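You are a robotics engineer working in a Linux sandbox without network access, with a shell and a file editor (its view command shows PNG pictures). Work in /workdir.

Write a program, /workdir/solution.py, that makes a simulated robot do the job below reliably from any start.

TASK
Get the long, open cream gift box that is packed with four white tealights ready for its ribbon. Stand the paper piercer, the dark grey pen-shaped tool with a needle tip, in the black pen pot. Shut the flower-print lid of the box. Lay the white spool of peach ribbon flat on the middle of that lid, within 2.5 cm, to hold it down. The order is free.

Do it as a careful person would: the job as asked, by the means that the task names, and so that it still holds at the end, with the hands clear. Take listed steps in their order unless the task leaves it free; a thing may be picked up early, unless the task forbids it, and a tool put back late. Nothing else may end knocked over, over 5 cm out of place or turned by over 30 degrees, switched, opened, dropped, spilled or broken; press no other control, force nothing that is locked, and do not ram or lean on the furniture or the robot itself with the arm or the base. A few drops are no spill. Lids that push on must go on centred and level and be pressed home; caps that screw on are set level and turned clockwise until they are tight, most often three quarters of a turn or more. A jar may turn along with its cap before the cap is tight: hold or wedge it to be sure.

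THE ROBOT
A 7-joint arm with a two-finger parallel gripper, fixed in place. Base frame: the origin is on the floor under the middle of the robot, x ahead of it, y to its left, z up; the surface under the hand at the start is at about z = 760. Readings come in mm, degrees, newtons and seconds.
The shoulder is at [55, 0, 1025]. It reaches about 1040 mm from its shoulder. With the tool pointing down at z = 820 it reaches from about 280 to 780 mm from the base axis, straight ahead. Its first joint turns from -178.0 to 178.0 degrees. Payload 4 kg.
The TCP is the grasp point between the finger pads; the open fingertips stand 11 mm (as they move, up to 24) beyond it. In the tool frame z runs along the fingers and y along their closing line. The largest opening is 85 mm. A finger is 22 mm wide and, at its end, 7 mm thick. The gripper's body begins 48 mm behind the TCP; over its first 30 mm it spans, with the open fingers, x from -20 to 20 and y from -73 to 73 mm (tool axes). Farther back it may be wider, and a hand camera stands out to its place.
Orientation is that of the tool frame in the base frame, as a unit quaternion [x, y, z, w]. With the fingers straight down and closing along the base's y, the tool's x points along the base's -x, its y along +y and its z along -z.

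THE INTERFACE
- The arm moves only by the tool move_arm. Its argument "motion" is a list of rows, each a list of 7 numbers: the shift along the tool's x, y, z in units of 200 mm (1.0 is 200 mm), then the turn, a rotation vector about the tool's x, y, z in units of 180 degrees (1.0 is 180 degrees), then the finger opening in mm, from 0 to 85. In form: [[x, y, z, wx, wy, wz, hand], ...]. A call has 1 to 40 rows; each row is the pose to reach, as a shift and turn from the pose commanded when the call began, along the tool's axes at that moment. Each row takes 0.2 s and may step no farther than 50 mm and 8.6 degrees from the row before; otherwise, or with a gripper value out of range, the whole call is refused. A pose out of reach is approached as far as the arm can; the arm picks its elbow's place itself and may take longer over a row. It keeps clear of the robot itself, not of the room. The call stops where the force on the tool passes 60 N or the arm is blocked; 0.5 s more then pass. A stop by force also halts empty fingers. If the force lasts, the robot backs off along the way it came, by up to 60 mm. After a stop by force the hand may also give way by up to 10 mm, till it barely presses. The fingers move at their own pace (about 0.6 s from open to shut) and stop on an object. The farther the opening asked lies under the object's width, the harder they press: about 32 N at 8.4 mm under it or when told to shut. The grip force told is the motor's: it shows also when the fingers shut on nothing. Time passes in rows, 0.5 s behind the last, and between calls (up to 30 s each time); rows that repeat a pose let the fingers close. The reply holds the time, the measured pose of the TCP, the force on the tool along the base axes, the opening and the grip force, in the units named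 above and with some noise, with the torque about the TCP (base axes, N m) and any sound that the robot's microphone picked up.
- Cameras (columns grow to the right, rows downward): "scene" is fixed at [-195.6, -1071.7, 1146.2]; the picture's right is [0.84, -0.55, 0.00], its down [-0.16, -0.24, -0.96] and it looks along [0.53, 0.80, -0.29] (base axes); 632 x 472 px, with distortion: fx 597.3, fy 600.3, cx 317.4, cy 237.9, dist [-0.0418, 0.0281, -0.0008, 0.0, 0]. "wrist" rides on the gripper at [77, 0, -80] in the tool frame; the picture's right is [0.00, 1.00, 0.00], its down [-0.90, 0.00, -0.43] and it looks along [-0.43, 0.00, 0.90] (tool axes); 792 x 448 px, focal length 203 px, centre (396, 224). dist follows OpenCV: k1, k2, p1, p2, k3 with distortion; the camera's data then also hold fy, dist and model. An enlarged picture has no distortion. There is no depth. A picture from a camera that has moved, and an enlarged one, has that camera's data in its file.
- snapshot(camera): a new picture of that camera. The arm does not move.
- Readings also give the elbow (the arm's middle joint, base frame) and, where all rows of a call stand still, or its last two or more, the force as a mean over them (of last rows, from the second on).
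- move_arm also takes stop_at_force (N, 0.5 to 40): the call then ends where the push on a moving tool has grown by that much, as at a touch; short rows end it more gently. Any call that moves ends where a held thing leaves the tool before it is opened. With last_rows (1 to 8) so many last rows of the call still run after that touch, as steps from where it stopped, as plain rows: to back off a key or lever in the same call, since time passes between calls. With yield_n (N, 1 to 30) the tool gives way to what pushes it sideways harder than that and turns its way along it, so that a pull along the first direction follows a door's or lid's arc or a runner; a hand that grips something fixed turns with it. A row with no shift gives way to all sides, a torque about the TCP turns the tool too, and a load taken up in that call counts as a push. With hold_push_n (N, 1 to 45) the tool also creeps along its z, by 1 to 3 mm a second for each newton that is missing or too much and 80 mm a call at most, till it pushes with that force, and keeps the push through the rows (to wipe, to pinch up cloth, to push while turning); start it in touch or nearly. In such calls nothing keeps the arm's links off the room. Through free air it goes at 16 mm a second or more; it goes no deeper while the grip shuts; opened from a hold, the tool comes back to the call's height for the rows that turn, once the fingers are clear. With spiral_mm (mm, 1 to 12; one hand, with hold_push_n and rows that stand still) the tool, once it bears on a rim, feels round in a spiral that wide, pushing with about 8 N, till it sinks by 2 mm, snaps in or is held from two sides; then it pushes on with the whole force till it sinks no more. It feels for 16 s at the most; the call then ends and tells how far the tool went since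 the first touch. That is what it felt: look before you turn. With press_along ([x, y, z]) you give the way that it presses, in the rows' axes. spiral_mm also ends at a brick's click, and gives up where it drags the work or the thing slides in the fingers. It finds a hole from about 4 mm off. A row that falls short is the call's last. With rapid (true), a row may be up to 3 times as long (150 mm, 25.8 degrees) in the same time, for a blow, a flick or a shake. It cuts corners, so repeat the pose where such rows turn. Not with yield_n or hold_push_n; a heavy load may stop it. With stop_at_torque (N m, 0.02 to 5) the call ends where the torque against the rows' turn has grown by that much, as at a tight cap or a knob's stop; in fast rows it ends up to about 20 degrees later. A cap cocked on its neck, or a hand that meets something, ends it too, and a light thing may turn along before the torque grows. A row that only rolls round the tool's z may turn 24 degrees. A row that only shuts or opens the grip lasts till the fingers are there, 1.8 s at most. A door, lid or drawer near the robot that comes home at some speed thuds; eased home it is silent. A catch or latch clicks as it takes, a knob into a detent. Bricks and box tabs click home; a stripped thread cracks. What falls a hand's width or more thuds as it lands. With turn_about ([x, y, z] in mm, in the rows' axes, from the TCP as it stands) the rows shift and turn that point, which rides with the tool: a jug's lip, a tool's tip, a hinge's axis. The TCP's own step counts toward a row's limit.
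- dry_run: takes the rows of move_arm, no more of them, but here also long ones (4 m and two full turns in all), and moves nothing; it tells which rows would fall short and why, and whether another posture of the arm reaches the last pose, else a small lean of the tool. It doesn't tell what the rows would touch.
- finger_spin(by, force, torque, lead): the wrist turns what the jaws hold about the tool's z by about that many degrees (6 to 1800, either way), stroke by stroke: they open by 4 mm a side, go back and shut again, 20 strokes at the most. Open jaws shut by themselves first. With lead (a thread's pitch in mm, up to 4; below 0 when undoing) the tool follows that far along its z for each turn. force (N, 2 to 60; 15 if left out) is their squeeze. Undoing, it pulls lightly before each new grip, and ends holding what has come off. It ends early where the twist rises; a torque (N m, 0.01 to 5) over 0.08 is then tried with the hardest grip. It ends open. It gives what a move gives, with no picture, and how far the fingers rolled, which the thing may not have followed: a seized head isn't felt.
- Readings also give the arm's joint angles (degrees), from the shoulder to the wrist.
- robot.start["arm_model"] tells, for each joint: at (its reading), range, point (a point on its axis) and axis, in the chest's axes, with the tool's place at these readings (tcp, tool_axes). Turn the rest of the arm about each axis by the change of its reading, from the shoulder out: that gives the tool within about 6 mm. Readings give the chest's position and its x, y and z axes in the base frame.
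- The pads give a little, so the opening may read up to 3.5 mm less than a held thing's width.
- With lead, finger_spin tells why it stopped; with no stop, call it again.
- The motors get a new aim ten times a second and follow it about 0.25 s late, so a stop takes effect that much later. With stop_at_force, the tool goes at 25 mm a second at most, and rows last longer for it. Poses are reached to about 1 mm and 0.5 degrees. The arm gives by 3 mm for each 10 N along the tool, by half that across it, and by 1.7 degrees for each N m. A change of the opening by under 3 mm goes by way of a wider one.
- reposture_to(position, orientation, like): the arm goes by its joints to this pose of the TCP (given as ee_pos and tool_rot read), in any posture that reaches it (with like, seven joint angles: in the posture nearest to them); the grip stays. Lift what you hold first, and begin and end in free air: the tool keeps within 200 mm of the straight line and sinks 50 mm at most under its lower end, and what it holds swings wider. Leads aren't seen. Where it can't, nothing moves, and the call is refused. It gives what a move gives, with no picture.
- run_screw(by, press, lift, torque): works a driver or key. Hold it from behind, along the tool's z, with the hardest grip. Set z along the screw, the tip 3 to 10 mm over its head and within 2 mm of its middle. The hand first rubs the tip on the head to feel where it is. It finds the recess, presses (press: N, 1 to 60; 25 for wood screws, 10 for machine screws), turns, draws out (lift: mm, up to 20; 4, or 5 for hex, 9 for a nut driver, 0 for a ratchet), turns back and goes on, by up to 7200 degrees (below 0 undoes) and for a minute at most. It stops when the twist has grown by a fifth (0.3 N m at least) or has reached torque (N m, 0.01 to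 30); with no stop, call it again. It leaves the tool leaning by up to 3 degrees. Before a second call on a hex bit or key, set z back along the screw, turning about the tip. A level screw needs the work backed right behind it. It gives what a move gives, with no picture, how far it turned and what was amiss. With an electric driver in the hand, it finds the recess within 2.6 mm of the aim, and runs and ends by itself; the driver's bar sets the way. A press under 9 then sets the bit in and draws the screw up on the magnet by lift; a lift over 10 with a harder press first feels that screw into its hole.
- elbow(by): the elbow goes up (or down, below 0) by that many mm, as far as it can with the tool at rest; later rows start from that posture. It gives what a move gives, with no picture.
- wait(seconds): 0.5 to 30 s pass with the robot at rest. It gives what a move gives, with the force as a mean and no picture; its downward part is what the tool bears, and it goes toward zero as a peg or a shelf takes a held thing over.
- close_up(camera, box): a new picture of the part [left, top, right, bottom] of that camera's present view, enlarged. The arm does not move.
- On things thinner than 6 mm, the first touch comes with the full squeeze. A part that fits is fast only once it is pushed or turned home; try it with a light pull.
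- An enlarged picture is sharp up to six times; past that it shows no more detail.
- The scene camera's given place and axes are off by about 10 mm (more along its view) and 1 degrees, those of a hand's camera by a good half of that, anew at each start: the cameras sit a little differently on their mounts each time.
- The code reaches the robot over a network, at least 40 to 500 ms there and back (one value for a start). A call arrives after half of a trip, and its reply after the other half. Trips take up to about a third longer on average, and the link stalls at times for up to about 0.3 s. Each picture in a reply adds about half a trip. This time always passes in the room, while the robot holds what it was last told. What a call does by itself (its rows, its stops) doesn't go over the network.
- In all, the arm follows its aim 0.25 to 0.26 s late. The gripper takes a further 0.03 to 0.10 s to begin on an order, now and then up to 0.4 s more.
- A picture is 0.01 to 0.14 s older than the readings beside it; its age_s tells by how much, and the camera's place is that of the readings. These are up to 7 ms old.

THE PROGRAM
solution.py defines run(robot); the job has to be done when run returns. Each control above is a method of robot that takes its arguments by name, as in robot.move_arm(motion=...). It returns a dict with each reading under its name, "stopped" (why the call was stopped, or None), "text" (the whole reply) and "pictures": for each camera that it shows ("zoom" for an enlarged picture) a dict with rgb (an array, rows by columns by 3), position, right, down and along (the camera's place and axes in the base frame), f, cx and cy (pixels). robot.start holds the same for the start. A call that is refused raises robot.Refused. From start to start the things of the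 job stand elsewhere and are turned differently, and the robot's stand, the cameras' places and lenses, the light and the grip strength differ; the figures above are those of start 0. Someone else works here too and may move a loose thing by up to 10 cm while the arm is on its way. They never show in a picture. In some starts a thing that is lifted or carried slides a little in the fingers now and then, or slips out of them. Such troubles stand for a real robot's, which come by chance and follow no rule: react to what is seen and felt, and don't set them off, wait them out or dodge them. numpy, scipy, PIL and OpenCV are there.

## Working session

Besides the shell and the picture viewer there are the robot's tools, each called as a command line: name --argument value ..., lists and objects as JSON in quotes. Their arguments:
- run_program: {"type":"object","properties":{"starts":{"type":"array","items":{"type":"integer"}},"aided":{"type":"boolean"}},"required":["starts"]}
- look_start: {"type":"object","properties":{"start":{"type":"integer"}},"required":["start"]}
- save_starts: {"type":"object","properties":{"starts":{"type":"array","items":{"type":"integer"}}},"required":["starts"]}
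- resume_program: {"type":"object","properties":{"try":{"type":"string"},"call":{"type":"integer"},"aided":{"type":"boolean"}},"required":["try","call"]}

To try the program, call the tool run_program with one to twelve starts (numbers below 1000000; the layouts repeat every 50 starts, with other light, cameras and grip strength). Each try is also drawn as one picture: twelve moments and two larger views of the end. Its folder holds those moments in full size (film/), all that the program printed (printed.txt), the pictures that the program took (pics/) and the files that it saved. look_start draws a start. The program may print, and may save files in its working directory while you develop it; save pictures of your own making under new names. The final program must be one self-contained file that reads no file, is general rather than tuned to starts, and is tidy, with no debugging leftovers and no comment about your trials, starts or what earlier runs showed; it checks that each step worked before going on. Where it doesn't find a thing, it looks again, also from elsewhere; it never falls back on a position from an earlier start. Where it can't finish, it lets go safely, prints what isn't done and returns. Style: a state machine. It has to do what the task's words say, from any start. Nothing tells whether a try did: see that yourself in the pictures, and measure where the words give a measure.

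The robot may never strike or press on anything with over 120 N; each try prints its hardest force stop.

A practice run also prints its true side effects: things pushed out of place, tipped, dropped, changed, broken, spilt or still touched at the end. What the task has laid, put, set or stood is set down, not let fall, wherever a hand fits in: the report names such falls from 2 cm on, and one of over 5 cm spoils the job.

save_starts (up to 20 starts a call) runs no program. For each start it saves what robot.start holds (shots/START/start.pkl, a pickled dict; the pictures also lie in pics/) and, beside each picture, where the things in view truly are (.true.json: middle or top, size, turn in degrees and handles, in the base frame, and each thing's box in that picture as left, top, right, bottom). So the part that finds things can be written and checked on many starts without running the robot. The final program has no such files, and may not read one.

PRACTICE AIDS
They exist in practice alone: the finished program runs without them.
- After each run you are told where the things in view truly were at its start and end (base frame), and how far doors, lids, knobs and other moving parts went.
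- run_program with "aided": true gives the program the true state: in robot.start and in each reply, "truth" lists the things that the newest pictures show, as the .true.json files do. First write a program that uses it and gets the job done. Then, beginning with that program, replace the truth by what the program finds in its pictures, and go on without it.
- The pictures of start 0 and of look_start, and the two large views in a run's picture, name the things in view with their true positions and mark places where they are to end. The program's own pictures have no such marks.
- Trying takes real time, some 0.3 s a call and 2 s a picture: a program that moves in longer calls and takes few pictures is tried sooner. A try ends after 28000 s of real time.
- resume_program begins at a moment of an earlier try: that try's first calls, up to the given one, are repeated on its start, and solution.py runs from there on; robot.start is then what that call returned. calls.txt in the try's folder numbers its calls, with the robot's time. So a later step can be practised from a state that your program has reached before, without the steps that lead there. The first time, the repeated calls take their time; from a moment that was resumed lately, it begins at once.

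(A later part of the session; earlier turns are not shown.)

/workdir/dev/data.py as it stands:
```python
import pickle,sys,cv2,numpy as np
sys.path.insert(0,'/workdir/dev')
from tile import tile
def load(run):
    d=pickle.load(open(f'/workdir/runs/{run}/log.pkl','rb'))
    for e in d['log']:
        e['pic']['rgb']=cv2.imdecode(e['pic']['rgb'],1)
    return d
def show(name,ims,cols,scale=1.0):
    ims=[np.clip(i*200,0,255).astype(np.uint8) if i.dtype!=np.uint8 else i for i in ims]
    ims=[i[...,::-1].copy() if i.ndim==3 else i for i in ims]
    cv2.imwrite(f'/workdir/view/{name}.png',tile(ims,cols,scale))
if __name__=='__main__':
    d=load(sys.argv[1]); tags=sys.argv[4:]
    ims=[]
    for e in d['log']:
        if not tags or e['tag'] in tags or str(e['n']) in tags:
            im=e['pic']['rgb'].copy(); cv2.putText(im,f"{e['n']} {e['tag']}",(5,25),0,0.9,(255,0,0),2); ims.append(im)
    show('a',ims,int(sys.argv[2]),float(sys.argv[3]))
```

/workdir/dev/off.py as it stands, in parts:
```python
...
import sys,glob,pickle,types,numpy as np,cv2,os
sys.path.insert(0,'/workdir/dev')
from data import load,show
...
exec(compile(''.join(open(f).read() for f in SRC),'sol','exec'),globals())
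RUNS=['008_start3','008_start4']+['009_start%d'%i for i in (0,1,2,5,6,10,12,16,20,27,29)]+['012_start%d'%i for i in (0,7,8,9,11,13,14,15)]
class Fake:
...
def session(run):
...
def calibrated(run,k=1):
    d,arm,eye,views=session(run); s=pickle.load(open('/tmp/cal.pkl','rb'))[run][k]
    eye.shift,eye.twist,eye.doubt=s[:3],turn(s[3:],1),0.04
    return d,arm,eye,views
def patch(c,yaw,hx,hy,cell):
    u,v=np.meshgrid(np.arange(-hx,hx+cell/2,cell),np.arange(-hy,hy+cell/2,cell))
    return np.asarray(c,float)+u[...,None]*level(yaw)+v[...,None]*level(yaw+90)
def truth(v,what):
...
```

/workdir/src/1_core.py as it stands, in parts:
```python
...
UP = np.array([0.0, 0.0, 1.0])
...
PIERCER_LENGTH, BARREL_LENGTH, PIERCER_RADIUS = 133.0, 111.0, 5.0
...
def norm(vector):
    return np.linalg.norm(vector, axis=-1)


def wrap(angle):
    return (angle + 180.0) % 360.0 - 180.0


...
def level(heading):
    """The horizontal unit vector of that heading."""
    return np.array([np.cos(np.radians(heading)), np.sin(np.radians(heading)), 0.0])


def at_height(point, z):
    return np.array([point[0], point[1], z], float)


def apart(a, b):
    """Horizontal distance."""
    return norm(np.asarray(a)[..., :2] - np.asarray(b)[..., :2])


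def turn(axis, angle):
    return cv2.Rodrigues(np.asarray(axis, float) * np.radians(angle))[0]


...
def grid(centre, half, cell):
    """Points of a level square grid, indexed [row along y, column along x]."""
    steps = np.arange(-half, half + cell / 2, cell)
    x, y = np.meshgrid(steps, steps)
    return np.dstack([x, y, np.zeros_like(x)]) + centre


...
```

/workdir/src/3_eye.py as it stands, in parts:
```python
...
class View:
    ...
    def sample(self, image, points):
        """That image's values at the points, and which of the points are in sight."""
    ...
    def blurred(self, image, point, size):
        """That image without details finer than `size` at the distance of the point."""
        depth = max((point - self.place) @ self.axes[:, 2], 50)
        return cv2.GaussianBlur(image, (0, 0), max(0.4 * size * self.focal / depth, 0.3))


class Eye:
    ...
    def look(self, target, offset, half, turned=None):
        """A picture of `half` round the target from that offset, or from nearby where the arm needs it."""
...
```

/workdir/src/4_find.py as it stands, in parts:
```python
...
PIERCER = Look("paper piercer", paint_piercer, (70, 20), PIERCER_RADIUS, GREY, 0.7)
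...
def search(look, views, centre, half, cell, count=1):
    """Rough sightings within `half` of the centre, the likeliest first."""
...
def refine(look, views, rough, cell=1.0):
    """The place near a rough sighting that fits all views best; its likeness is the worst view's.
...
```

```bash
cd /workdir; cat > /tmp/fine.py <<'EOF'
import sys; sys.path.insert(0,'/workdir/dev')
from off import *
import time
rows={}
for run in RUNS[int(sys.argv[1])::2]:
    d,arm,eye,views=calibrated(run,1); o=[]
    for look,what,tag,sl in((OPEN_BOX,'box','box',slice(3)),(SHUT_BOX,'shut','shut',slice(3)),(PIERCER,'piercer','piercer',slice(3)),(SPOOL,'spool','spool',slice(3)),(POT_RIM,'pot','pot',slice(6)),(BOX_ENDS,'shut','laid',slice(3)),(SPOOL,'spool','laid',slice(3))):
        vs=views(tag)[sl]
        if not vs: continue
        t=time.time(); T=truth(vs[-1],what); z=765+20*(tag=='laid' and look is SPOOL) if what!='pot' else 760
        S=search(look,vs,at_height(T.foot+[13,-21,0],z-2*(z==765)),70,1.5)[0]; F=refine(look,vs,S)
        e=(F.foot-T.foot)@turn(UP,T.heading); dh=0 if look.round else wrap(2*(F.heading-T.heading-(90 if 'box' in look.name or 'lid' in look.name else 0)))/2
        rows.setdefault(look.name+' '+tag,[]).append([*e,dh,S.likeness,F.likeness,time.time()-t,RUNS.index(run)])
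pickle.dump(rows,open(f'/tmp/fine{sys.argv[1]}.pkl','wb'))
EOF
cat > /tmp/fineshow.py <<'EOF'
import pickle,numpy as np
np.set_printoptions(suppress=True,precision=2,linewidth=200)
A,B=[pickle.load(open(f'/tmp/fine{i}.pkl','rb')) for i in (0,1)]
for k in A:
    r=np.array(A[k]+B[k]); print(k,len(r)); print('  mean',r[:,:7].mean(0),'sd',r[:,:4].std(0)); print('  min ',r[:,:6].min(0),'max',r[:,:6].max(0),'worst',r[np.argsort(r[:,5])[:3]][:,[5,7]].tolist().__repr__()[:0],r[np.argsort(r[:,5])[:3],7],r[np.argsort(-np.abs(r[:,:3]-r[:,:3].mean(0)).max(1))[:3],7])
EOF
export OMP_NUM_THREADS=1; (timeout 550 python /tmp/fine.py 0 > /tmp/o0 2>&1 & timeout 550 python /tmp/fine.py 1 > /tmp/o1 2>&1; wait); cat /tmp/o0 /tmp/o1; python /tmp/fineshow.py
```

```text
open gift box box 21
  mean [ 0.26 -0.19 -0.98 -0.27  0.79  0.78  1.26] sd [0.72 1.   0.57 0.15]
  min  [-0.72 -1.76 -2.68 -0.45  0.76  0.74] max [ 1.82  1.31 -0.22  0.1   0.82  0.82] worst  [ 9. 17.  6.] [17.  6.  0.]
shut gift box shut 21
  mean [ 0.66 -0.42 -2.33 -0.22  0.74  0.74  1.26] sd [0.91 0.92 0.62 0.13]
  min  [-0.78 -1.84 -3.81 -0.41  0.7   0.71] max [ 2.33  0.93 -1.27  0.08  0.76  0.77] worst  [11.  9.  4.] [0. 8. 3.]
paper piercer piercer 21
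  mean [ 1.33  0.13 -2.52  0.44  0.89  0.89  0.93] sd [1.03 0.74 1.36 0.21]
  min  [-0.95 -1.46 -7.13 -0.17  0.87  0.87] max [ 3.16  1.54 -0.58  0.86  0.9   0.91] worst  [19.  4. 14.] [ 4. 11. 12.]
ribbon spool spool 19
  mean [-0.04 -0.11  0.15  0.    0.86  0.87  0.08] sd [0.75 0.9  0.67 0.  ]
  min  [-1.21 -1.44 -1.49  0.    0.78  0.81] max [1.27 1.8  1.24 0.   0.9  0.91] worst  [ 5.  4. 18.] [12.  4. 17.]
pen pot pot 21
  mean [-0.19  0.15  0.48  0.    0.52  0.47  0.12] sd [0.82 0.94 0.36 0.  ]
  min  [-1.3  -1.62 -0.65  0.    0.48  0.43] max [1.19 1.86 1.1  0.   0.55 0.51] worst  [11.  3. 15.] [ 6. 12.  5.]
lid under the spool laid 19
  mean [-2.77  2.72 -2.58 -4.9   0.66  0.63  1.19] sd [13.7  13.13  1.13 19.91]
  min  [-60.8   -2.37  -4.7  -89.35   0.49   0.  ] max [ 2.22 58.3   1.18  0.4   0.69  0.71] worst  [18. 14. 15.] [14. 18.  1.]
ribbon spool laid 19
  mean [-0.06 -0.07  0.32  0.    0.83  0.9   0.08] sd [0.78 0.89 0.69 0.  ]
  min  [-1.13 -1.42 -1.55  0.    0.42  0.69] max [1.39 1.49 1.51 0.   0.92 0.93] worst  [18.  5. 14.] [17. 10.  5.]
```

```bash
cd /workdir; OMP_NUM_THREADS=1 timeout 550 python - <<'EOF'
import sys; sys.path.insert(0,'/workdir/dev')
from off import *
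ims=[]
for run in ('008_start3','009_start2','009_start16','012_start7','012_start13','009_start27'):
    d,arm,eye,views=calibrated(run); vs=views('piercer')
    for group in (vs[:3],vs[3:6]):
        T=truth(group[-1],'piercer'); F=refine(PIERCER,group,T)
        for v in group[:2]:
            ims.append(v.sample(v.colour,patch(at_height(F.foot,T.foot[2]+5),F.heading,85,14,.22))[0])
show('a',ims,2,1)
EOF
```

```text
(no output)
```

View /workdir/view/a.png

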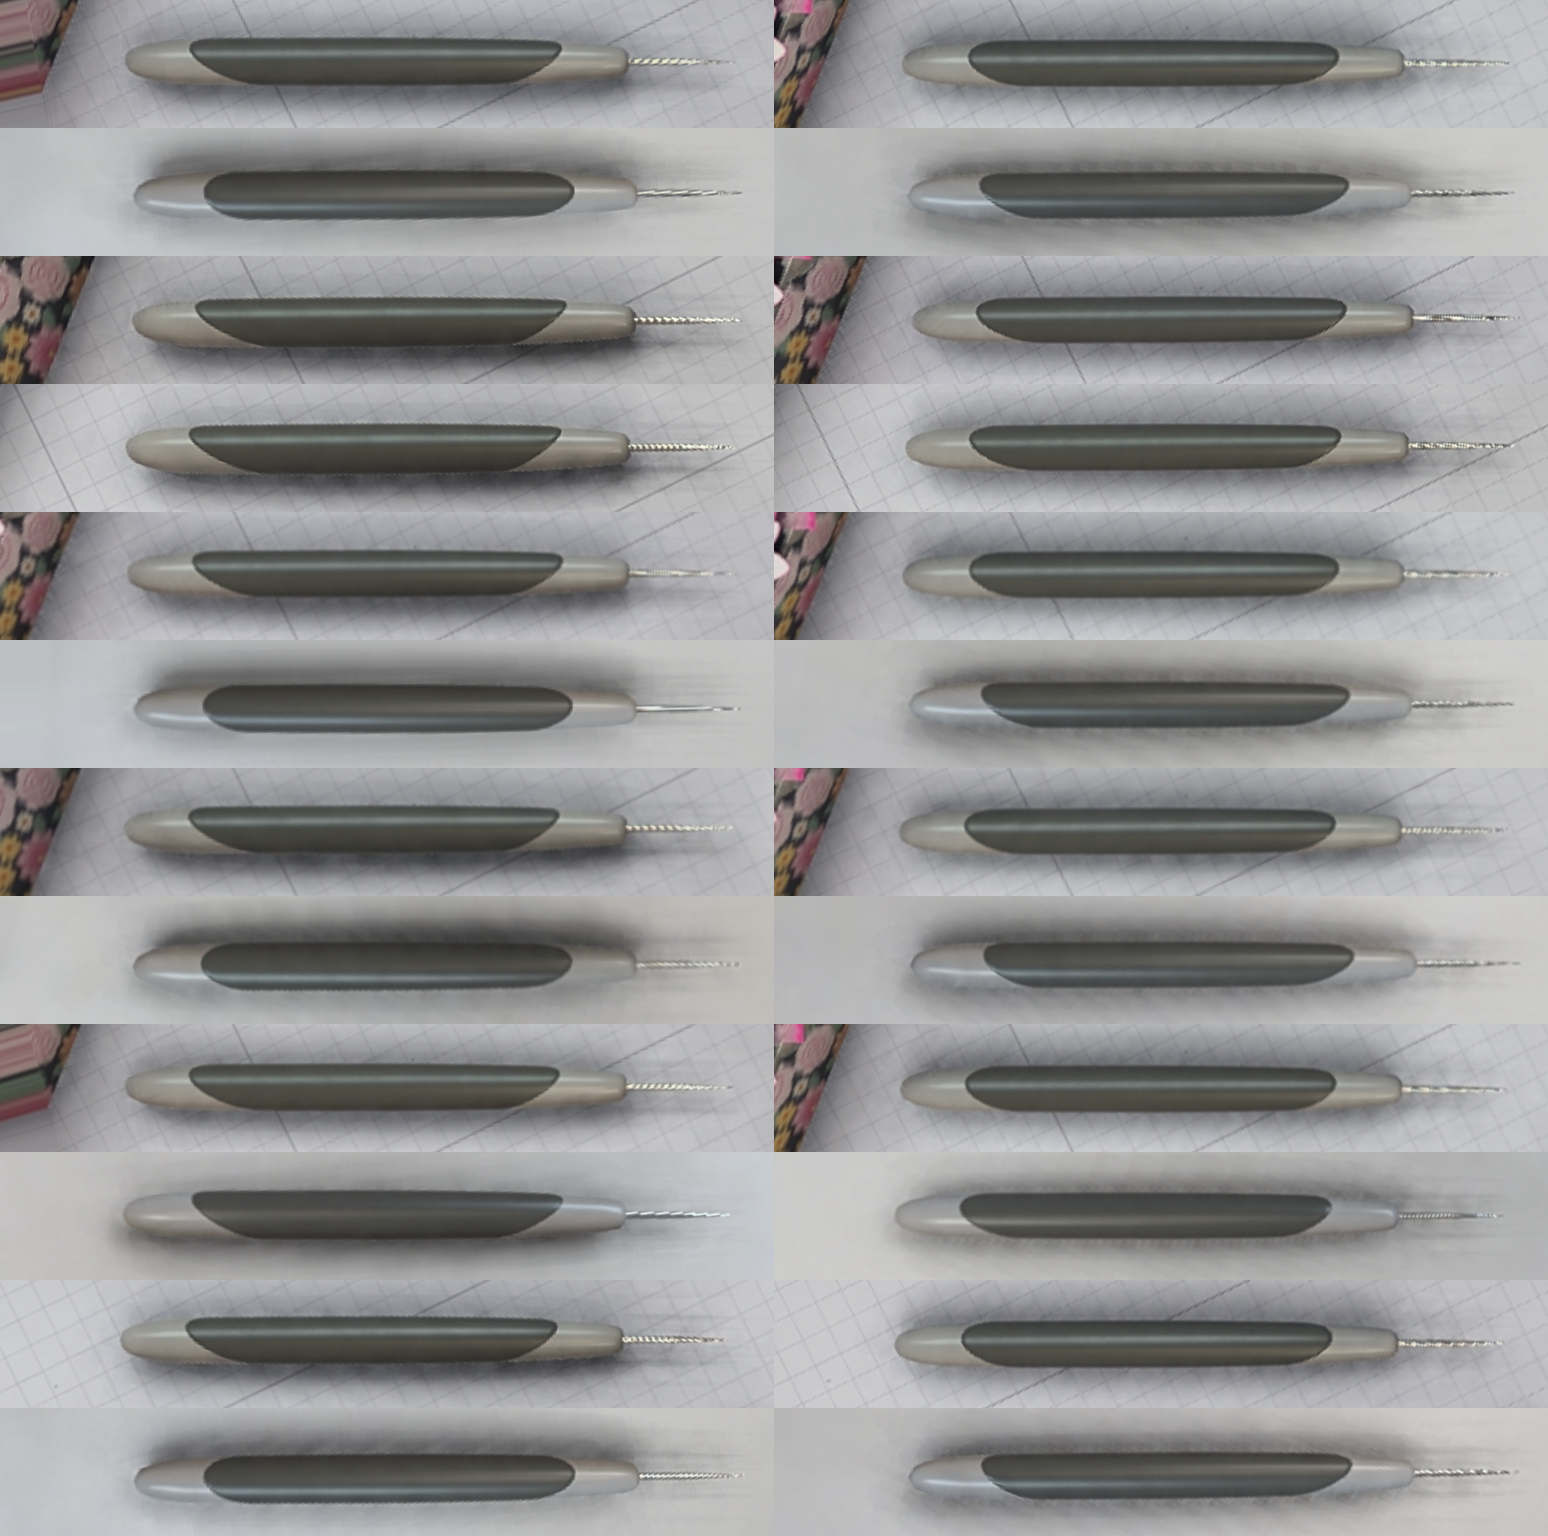

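```bash
cd /workdir; cat >> src/4_find.py <<'EOF'


def needle_evidence(views, barrel, heading):
    """How clearly a thin line runs on from the barrel's end in that direction."""
    along, across = np.meshgrid(BARREL_LENGTH / 2 + np.arange(3, 17, 0.25), np.arange(-7, 7.1, 0.25))
    points = (barrel.foot + UP * PIERCER_RADIUS + along[..., None] * level(heading)
              + across[..., None] * level(heading + 90))
    evidence = []
    for view in views:
        grey, seen = view.sample(view.grey, points)
        ridge = np.median(abs(grey[5:-5] - (grey[:-10] + grey[10:]) / 2), axis=1)
        on_axis = abs(across[5:-5, 0]) < 2.5
        evidence.append((ridge[on_axis].max() - ridge[~on_axis].max()) * seen.all())
    return np.mean(evidence)
EOF
OMP_NUM_THREADS=1 timeout 550 python - <<'EOF'
import sys; sys.path.insert(0,'/workdir/dev')
from off import *
ims=[]; rows=[]
for run in RUNS+['010_start0','010_start3','011_start0','011_start3']:
    if run in RUNS: d,arm,eye,views=calibrated(run)
    else:
        try: d,arm,eye,views=calibrated({'0':'009_start0','3':'008_start3'}[run[-1]]); e0=eye; d,arm,eye,views=session(run); eye.shift,eye.twist=e0.shift,e0.twist
        except Exception as e: print(run,e); continue
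    vs=views('piercer')
    groups=[vs[:3],vs[3:6]]+[[v] for v in vs[6:]]
    for i,group in enumerate(groups):
        if not group: continue
        T=truth(group[-1],'piercer')
        if T.foot[2]<750: continue
        F=refine(PIERCER,group,T)
        rows.append((needle_evidence(group,F,F.heading),needle_evidence(group,F,F.heading+180),F.likeness,len(group)))
        if i>1 and len(ims)<14: v=group[0]; ims.append(v.sample(v.colour,patch(at_height(F.foot,T.foot[2]+5),F.heading,85,14,.22))[0]); print(run,i,np.array(rows[-1]))
r=np.array(rows); print(np.sort(r[:,0])[:8],np.sort(r[:,1])[-8:],np.sort(r[:,2])[:8])
show('a',ims,2,1)
EOF
```

```text
009_start0 2 [ 0.23 -0.    0.93  1.  ]
009_start0 3 [0.12 0.   0.93 1.  ]
009_start0 4 [ 0.11 -0.    0.95  1.  ]
009_start0 5 [0.2  0.   0.91 1.  ]
009_start0 6 [ 0.19 -0.    0.92  1.  ]
009_start0 7 [0.19 0.   0.93 1.  ]
009_start2 2 [ 0.31 -0.    0.93  1.  ]
009_start2 3 [0.23 0.   0.94 1.  ]
009_start2 4 [0.14 0.   0.94 1.  ]
012_start0 2 [ 0.1  -0.03  0.78  1.  ]
012_start0 3 [ 0.21 -0.    0.92  1.  ]
010_start0 [Errno 2] No such file or directory: '/workdir/runs/010_start0/log.pkl'
010_start3 [Errno 2] No such file or directory: '/workdir/runs/010_start3/log.pkl'
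011_start0 2 [ 0.16 -0.    0.93  1.  ]
011_start0 3 [0. 0. 0. 1.]
011_start0 4 [0.1  0.   0.89 1.  ]
[-0.08 -0.06 -0.    0.    0.    0.    0.    0.03] [0. 0. 0. 0. 0. 0. 0. 0.] [0.   0.   0.   0.   0.   0.   0.   0.78]
```

View /workdir/view/a.png

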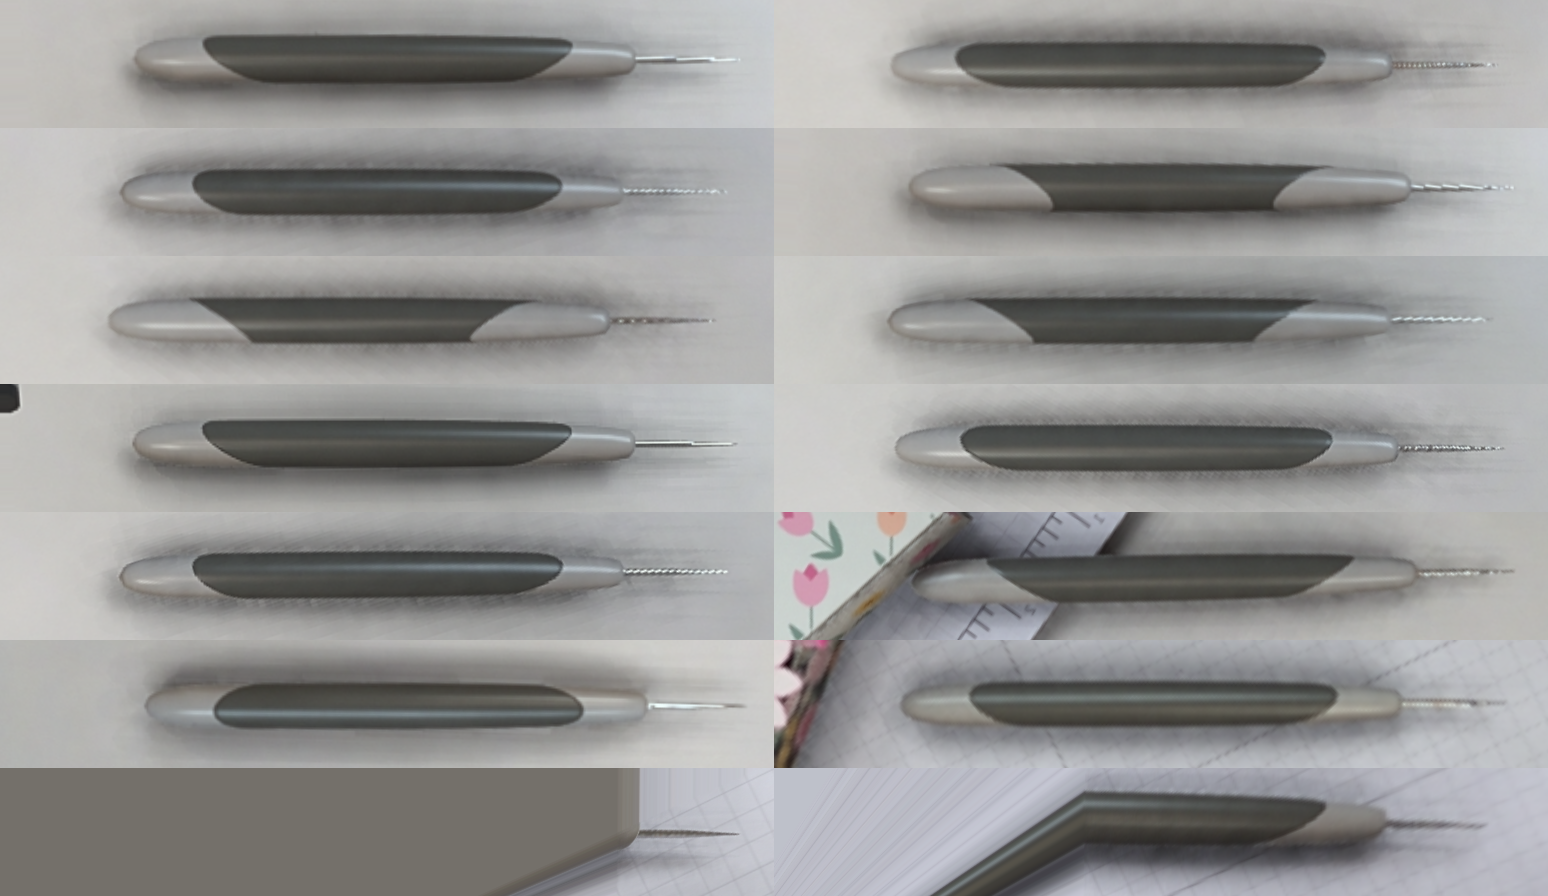

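```bash
cd /workdir; cat > /tmp/carve.py <<'EOF'
import sys; sys.path.insert(0,'/workdir/dev')
from off import *
def truefield(pens,g,pot):
    d=np.full(g.shape[:-1],60.,np.float32)
    for t in pens:
        c=np.array(t['centre']); a=level(t['yaw'])*np.cos(np.radians(t['tilt']))+UP*np.sin(np.radians(t['tilt']))
        if (at_height(c-pot,0)@a)<0: a=a*[-1,-1,1]
        r=min(t['size'][1:])/2; q=g-c; s=np.clip(q@a,-t['size'][0]/2,t['size'][0]/2-r*.6); d=np.minimum(d,norm(q-s[...,None]*a)-r)
    return d
def background(v,pot):
    px=v.focal/norm(pot+UP*100-v.place)
    c=cv2.GaussianBlur(v.colour,(0,0),.7); hi=c.max(2); lo=c.min(2)
    m=((lo>0.42)&(hi-lo<0.28*hi)).astype(np.uint8)
    k=lambda mm: cv2.getStructuringElement(cv2.MORPH_ELLIPSE,(int(mm*px)//2*2+1,)*2)
    return m,k
if __name__=='__main__':
    ims=[]
    for run in ('009_start10','012_start9','009_start27'):
        d,arm,eye,views=calibrated(run); vs=views('pot')[:6]; pot=truth(vs[0],'pot').foot
        for v in vs[1:4]:
            m,k=background(v,pot); m=cv2.morphologyEx(m,cv2.MORPH_CLOSE,k(3)); m=cv2.morphologyEx(m,cv2.MORPH_OPEN,k(3))
            im=v.colour.copy(); im[m>0]=im[m>0]*[.5,1,1]; ims.append(im[:,130:660])
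    show('a',ims,3,1)
    F=[]
    for run in RUNS:
        d,arm,eye,views=session(run); v=views('pot')[5]; pot=truth(v,'pot').foot; row=[]
        for t in v.e['known']['pens']:
            c=np.array(t['centre']); a=level(t['yaw'])*np.cos(np.radians(t['tilt']))+UP*np.sin(np.radians(t['tilt']))
            if (at_height(c-pot,0)@a)<0: a=a*[-1,-1,1]
            F.append((t['name'],apart(c-a*t['size'][0]/2,pot),apart(c+a*(858-c[2])/a[2],pot),apart(c+a*t['size'][0]/2,pot),t['tilt']))
    for n in ('pen','pencil','marker pen'):
        r=np.array([f[1:] for f in F if f[0]==n]); print(n,len(r),np.percentile(r,[0,10,50,90,100],axis=0).T)
EOF
OMP_NUM_THREADS=1 timeout 550 python /tmp/carve.py
```

```text
Traceback (most recent call last):
  File "/tmp/carve.py", line 26, in <module>
    d,arm,eye,views=session(run); v=views('pot')[5]; pot=truth(v,'pot').foot; row=[]
                                    ~~~~~~~~~~~~^^^
IndexError: list index out of range
```

View /workdir/view/a.png

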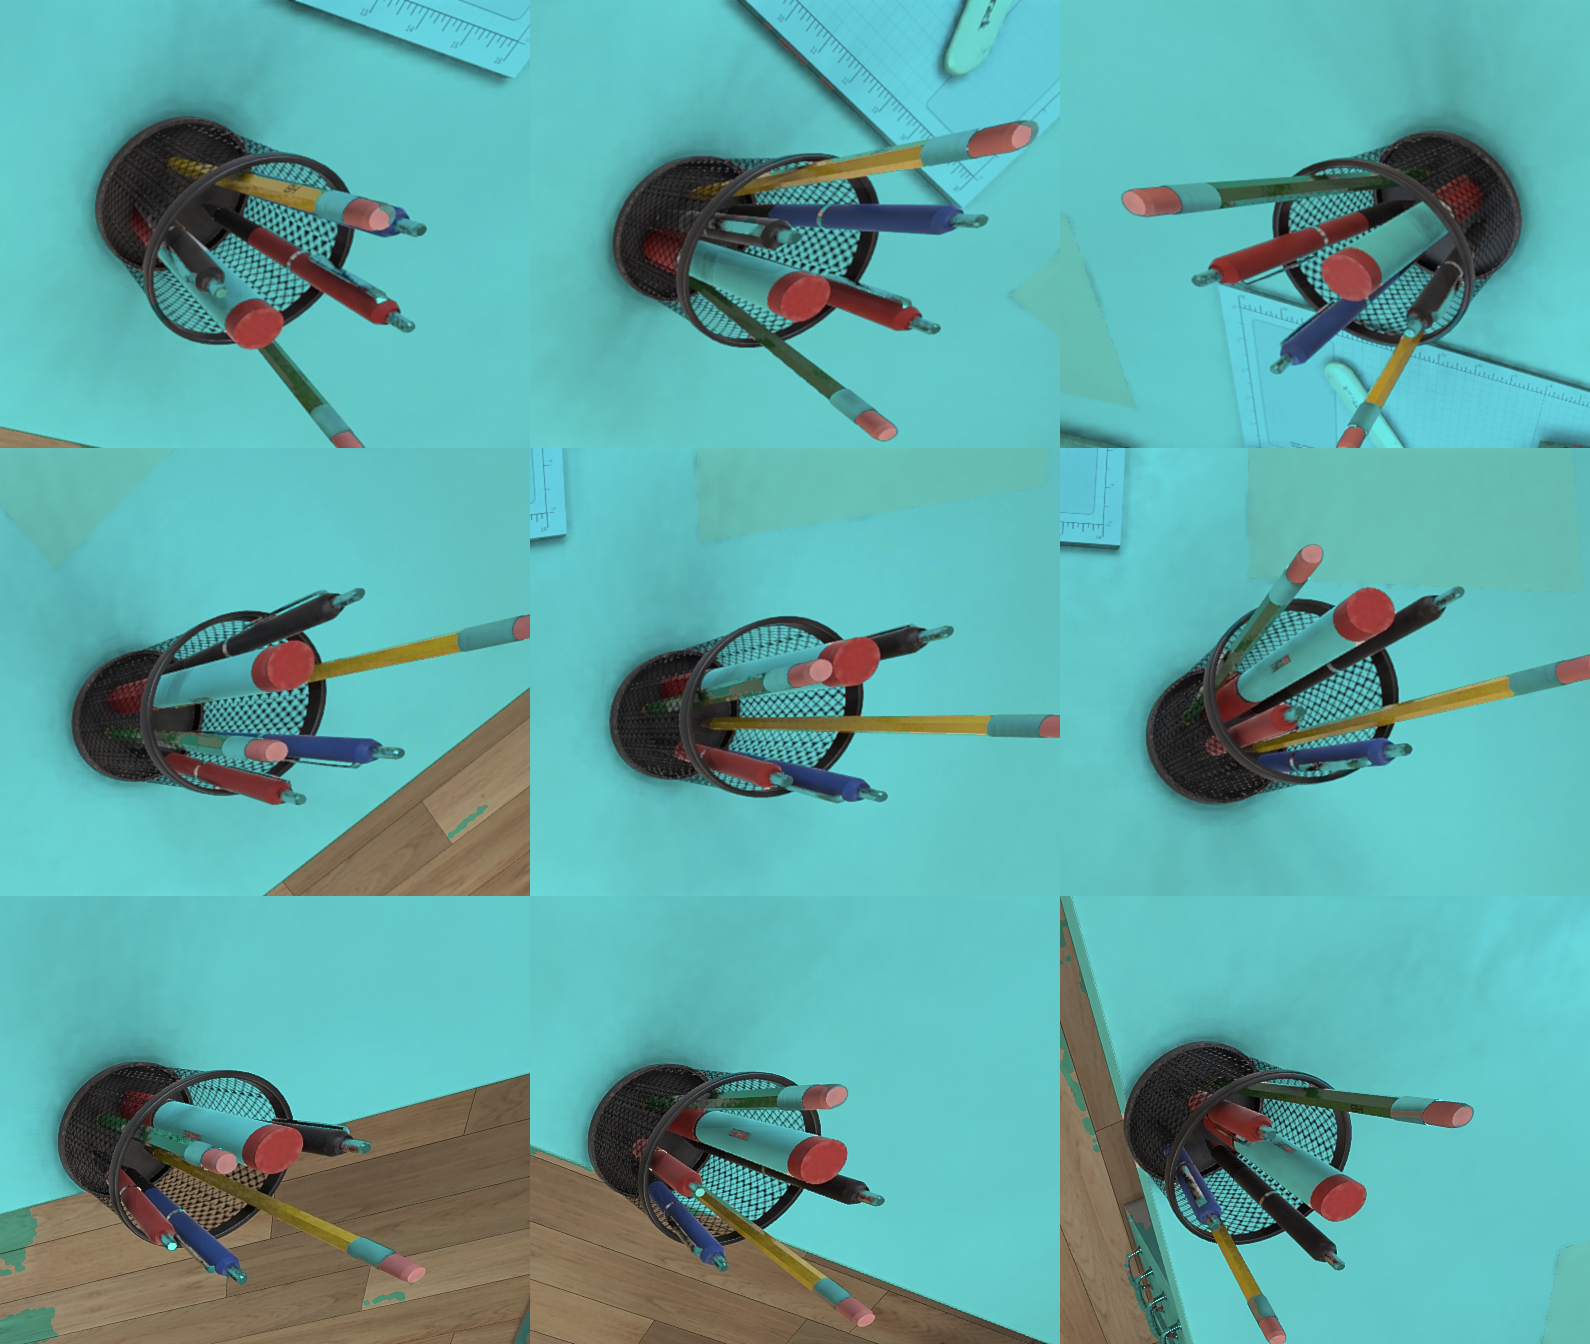

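```bash
cd /workdir; cat > /tmp/carve2.py <<'EOF'
import sys; sys.path.insert(0,'/workdir/dev'); sys.path.insert(0,'/tmp')
from off import *
from carve import truefield
def volume(vs,pot,zs,cell=1.5):
    G=np.array([grid(at_height(pot,z),66,cell) for z in zs])
    T=[];B=[];S=[]
    for v in vs:
        px=v.focal/norm(pot+UP*120-v.place); k=np.ones((int(2.2*px)//2*2+1,)*2,np.uint8)
        c=cv2.GaussianBlur(v.colour,(0,0),.7); hi=c.max(2); lo=c.min(2)
        pale=cv2.morphologyEx(((lo>0.40)&(hi-lo<0.28*hi)).astype(np.uint8),cv2.MORPH_CLOSE,k); pale=cv2.morphologyEx(pale,cv2.MORPH_OPEN,k)
        c=v.blurred(v.colour,pot+UP*120,2.0); tint=c/(c.sum(2,keepdims=True)+0.15)
        t,s=v.sample(tint,G); T.append(t); S.append(s); B.append(v.sample(pale.astype(np.float32),G)[0]*s)
    T,B,S=map(np.array,(T,B,S))
    W=(1-B)*S
    sup=np.max([W[i]*(W*np.exp(-((T-T[i])**2).sum(-1)/0.1**2)).sum(0) for i in range(len(T))],0)
    return G,sup,B.sum(0),S.sum(0)
if __name__=='__main__':
    ims=[]; zs=[866,878,890,898,912,930]
    for run in ('009_start10','012_start9','009_start27','009_start16','012_start13'):
        d,arm,eye,views=calibrated(run); vs=views('pot')[:6]; pot=truth(vs[0],'pot').foot
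        G,sup,B,S=volume(vs,pot,zs); D=truefield(vs[-1].e['known']['pens'],G,pot)
        for i in range(len(zs)):
            sc=(sup[i]-0.7*B[i])/np.maximum(S[i],3)
            im=np.dstack([np.clip(sc*1.5,0,1.2),(sc>.45)*1.0,(sc>.45)*.5]).astype(np.float32); im=cv2.resize(im,None,fx=3,fy=3,interpolation=cv2.INTER_NEAREST); e=abs(cv2.resize(D[i].astype(np.float32),None,fx=3,fy=3))<.35; im[e]=(0,.5,1.3); ims.append(im)
    show('a',ims,6,1)
EOF
OMP_NUM_THREADS=1 timeout 550 python /tmp/carve2.py
```

```text
(no output)
```

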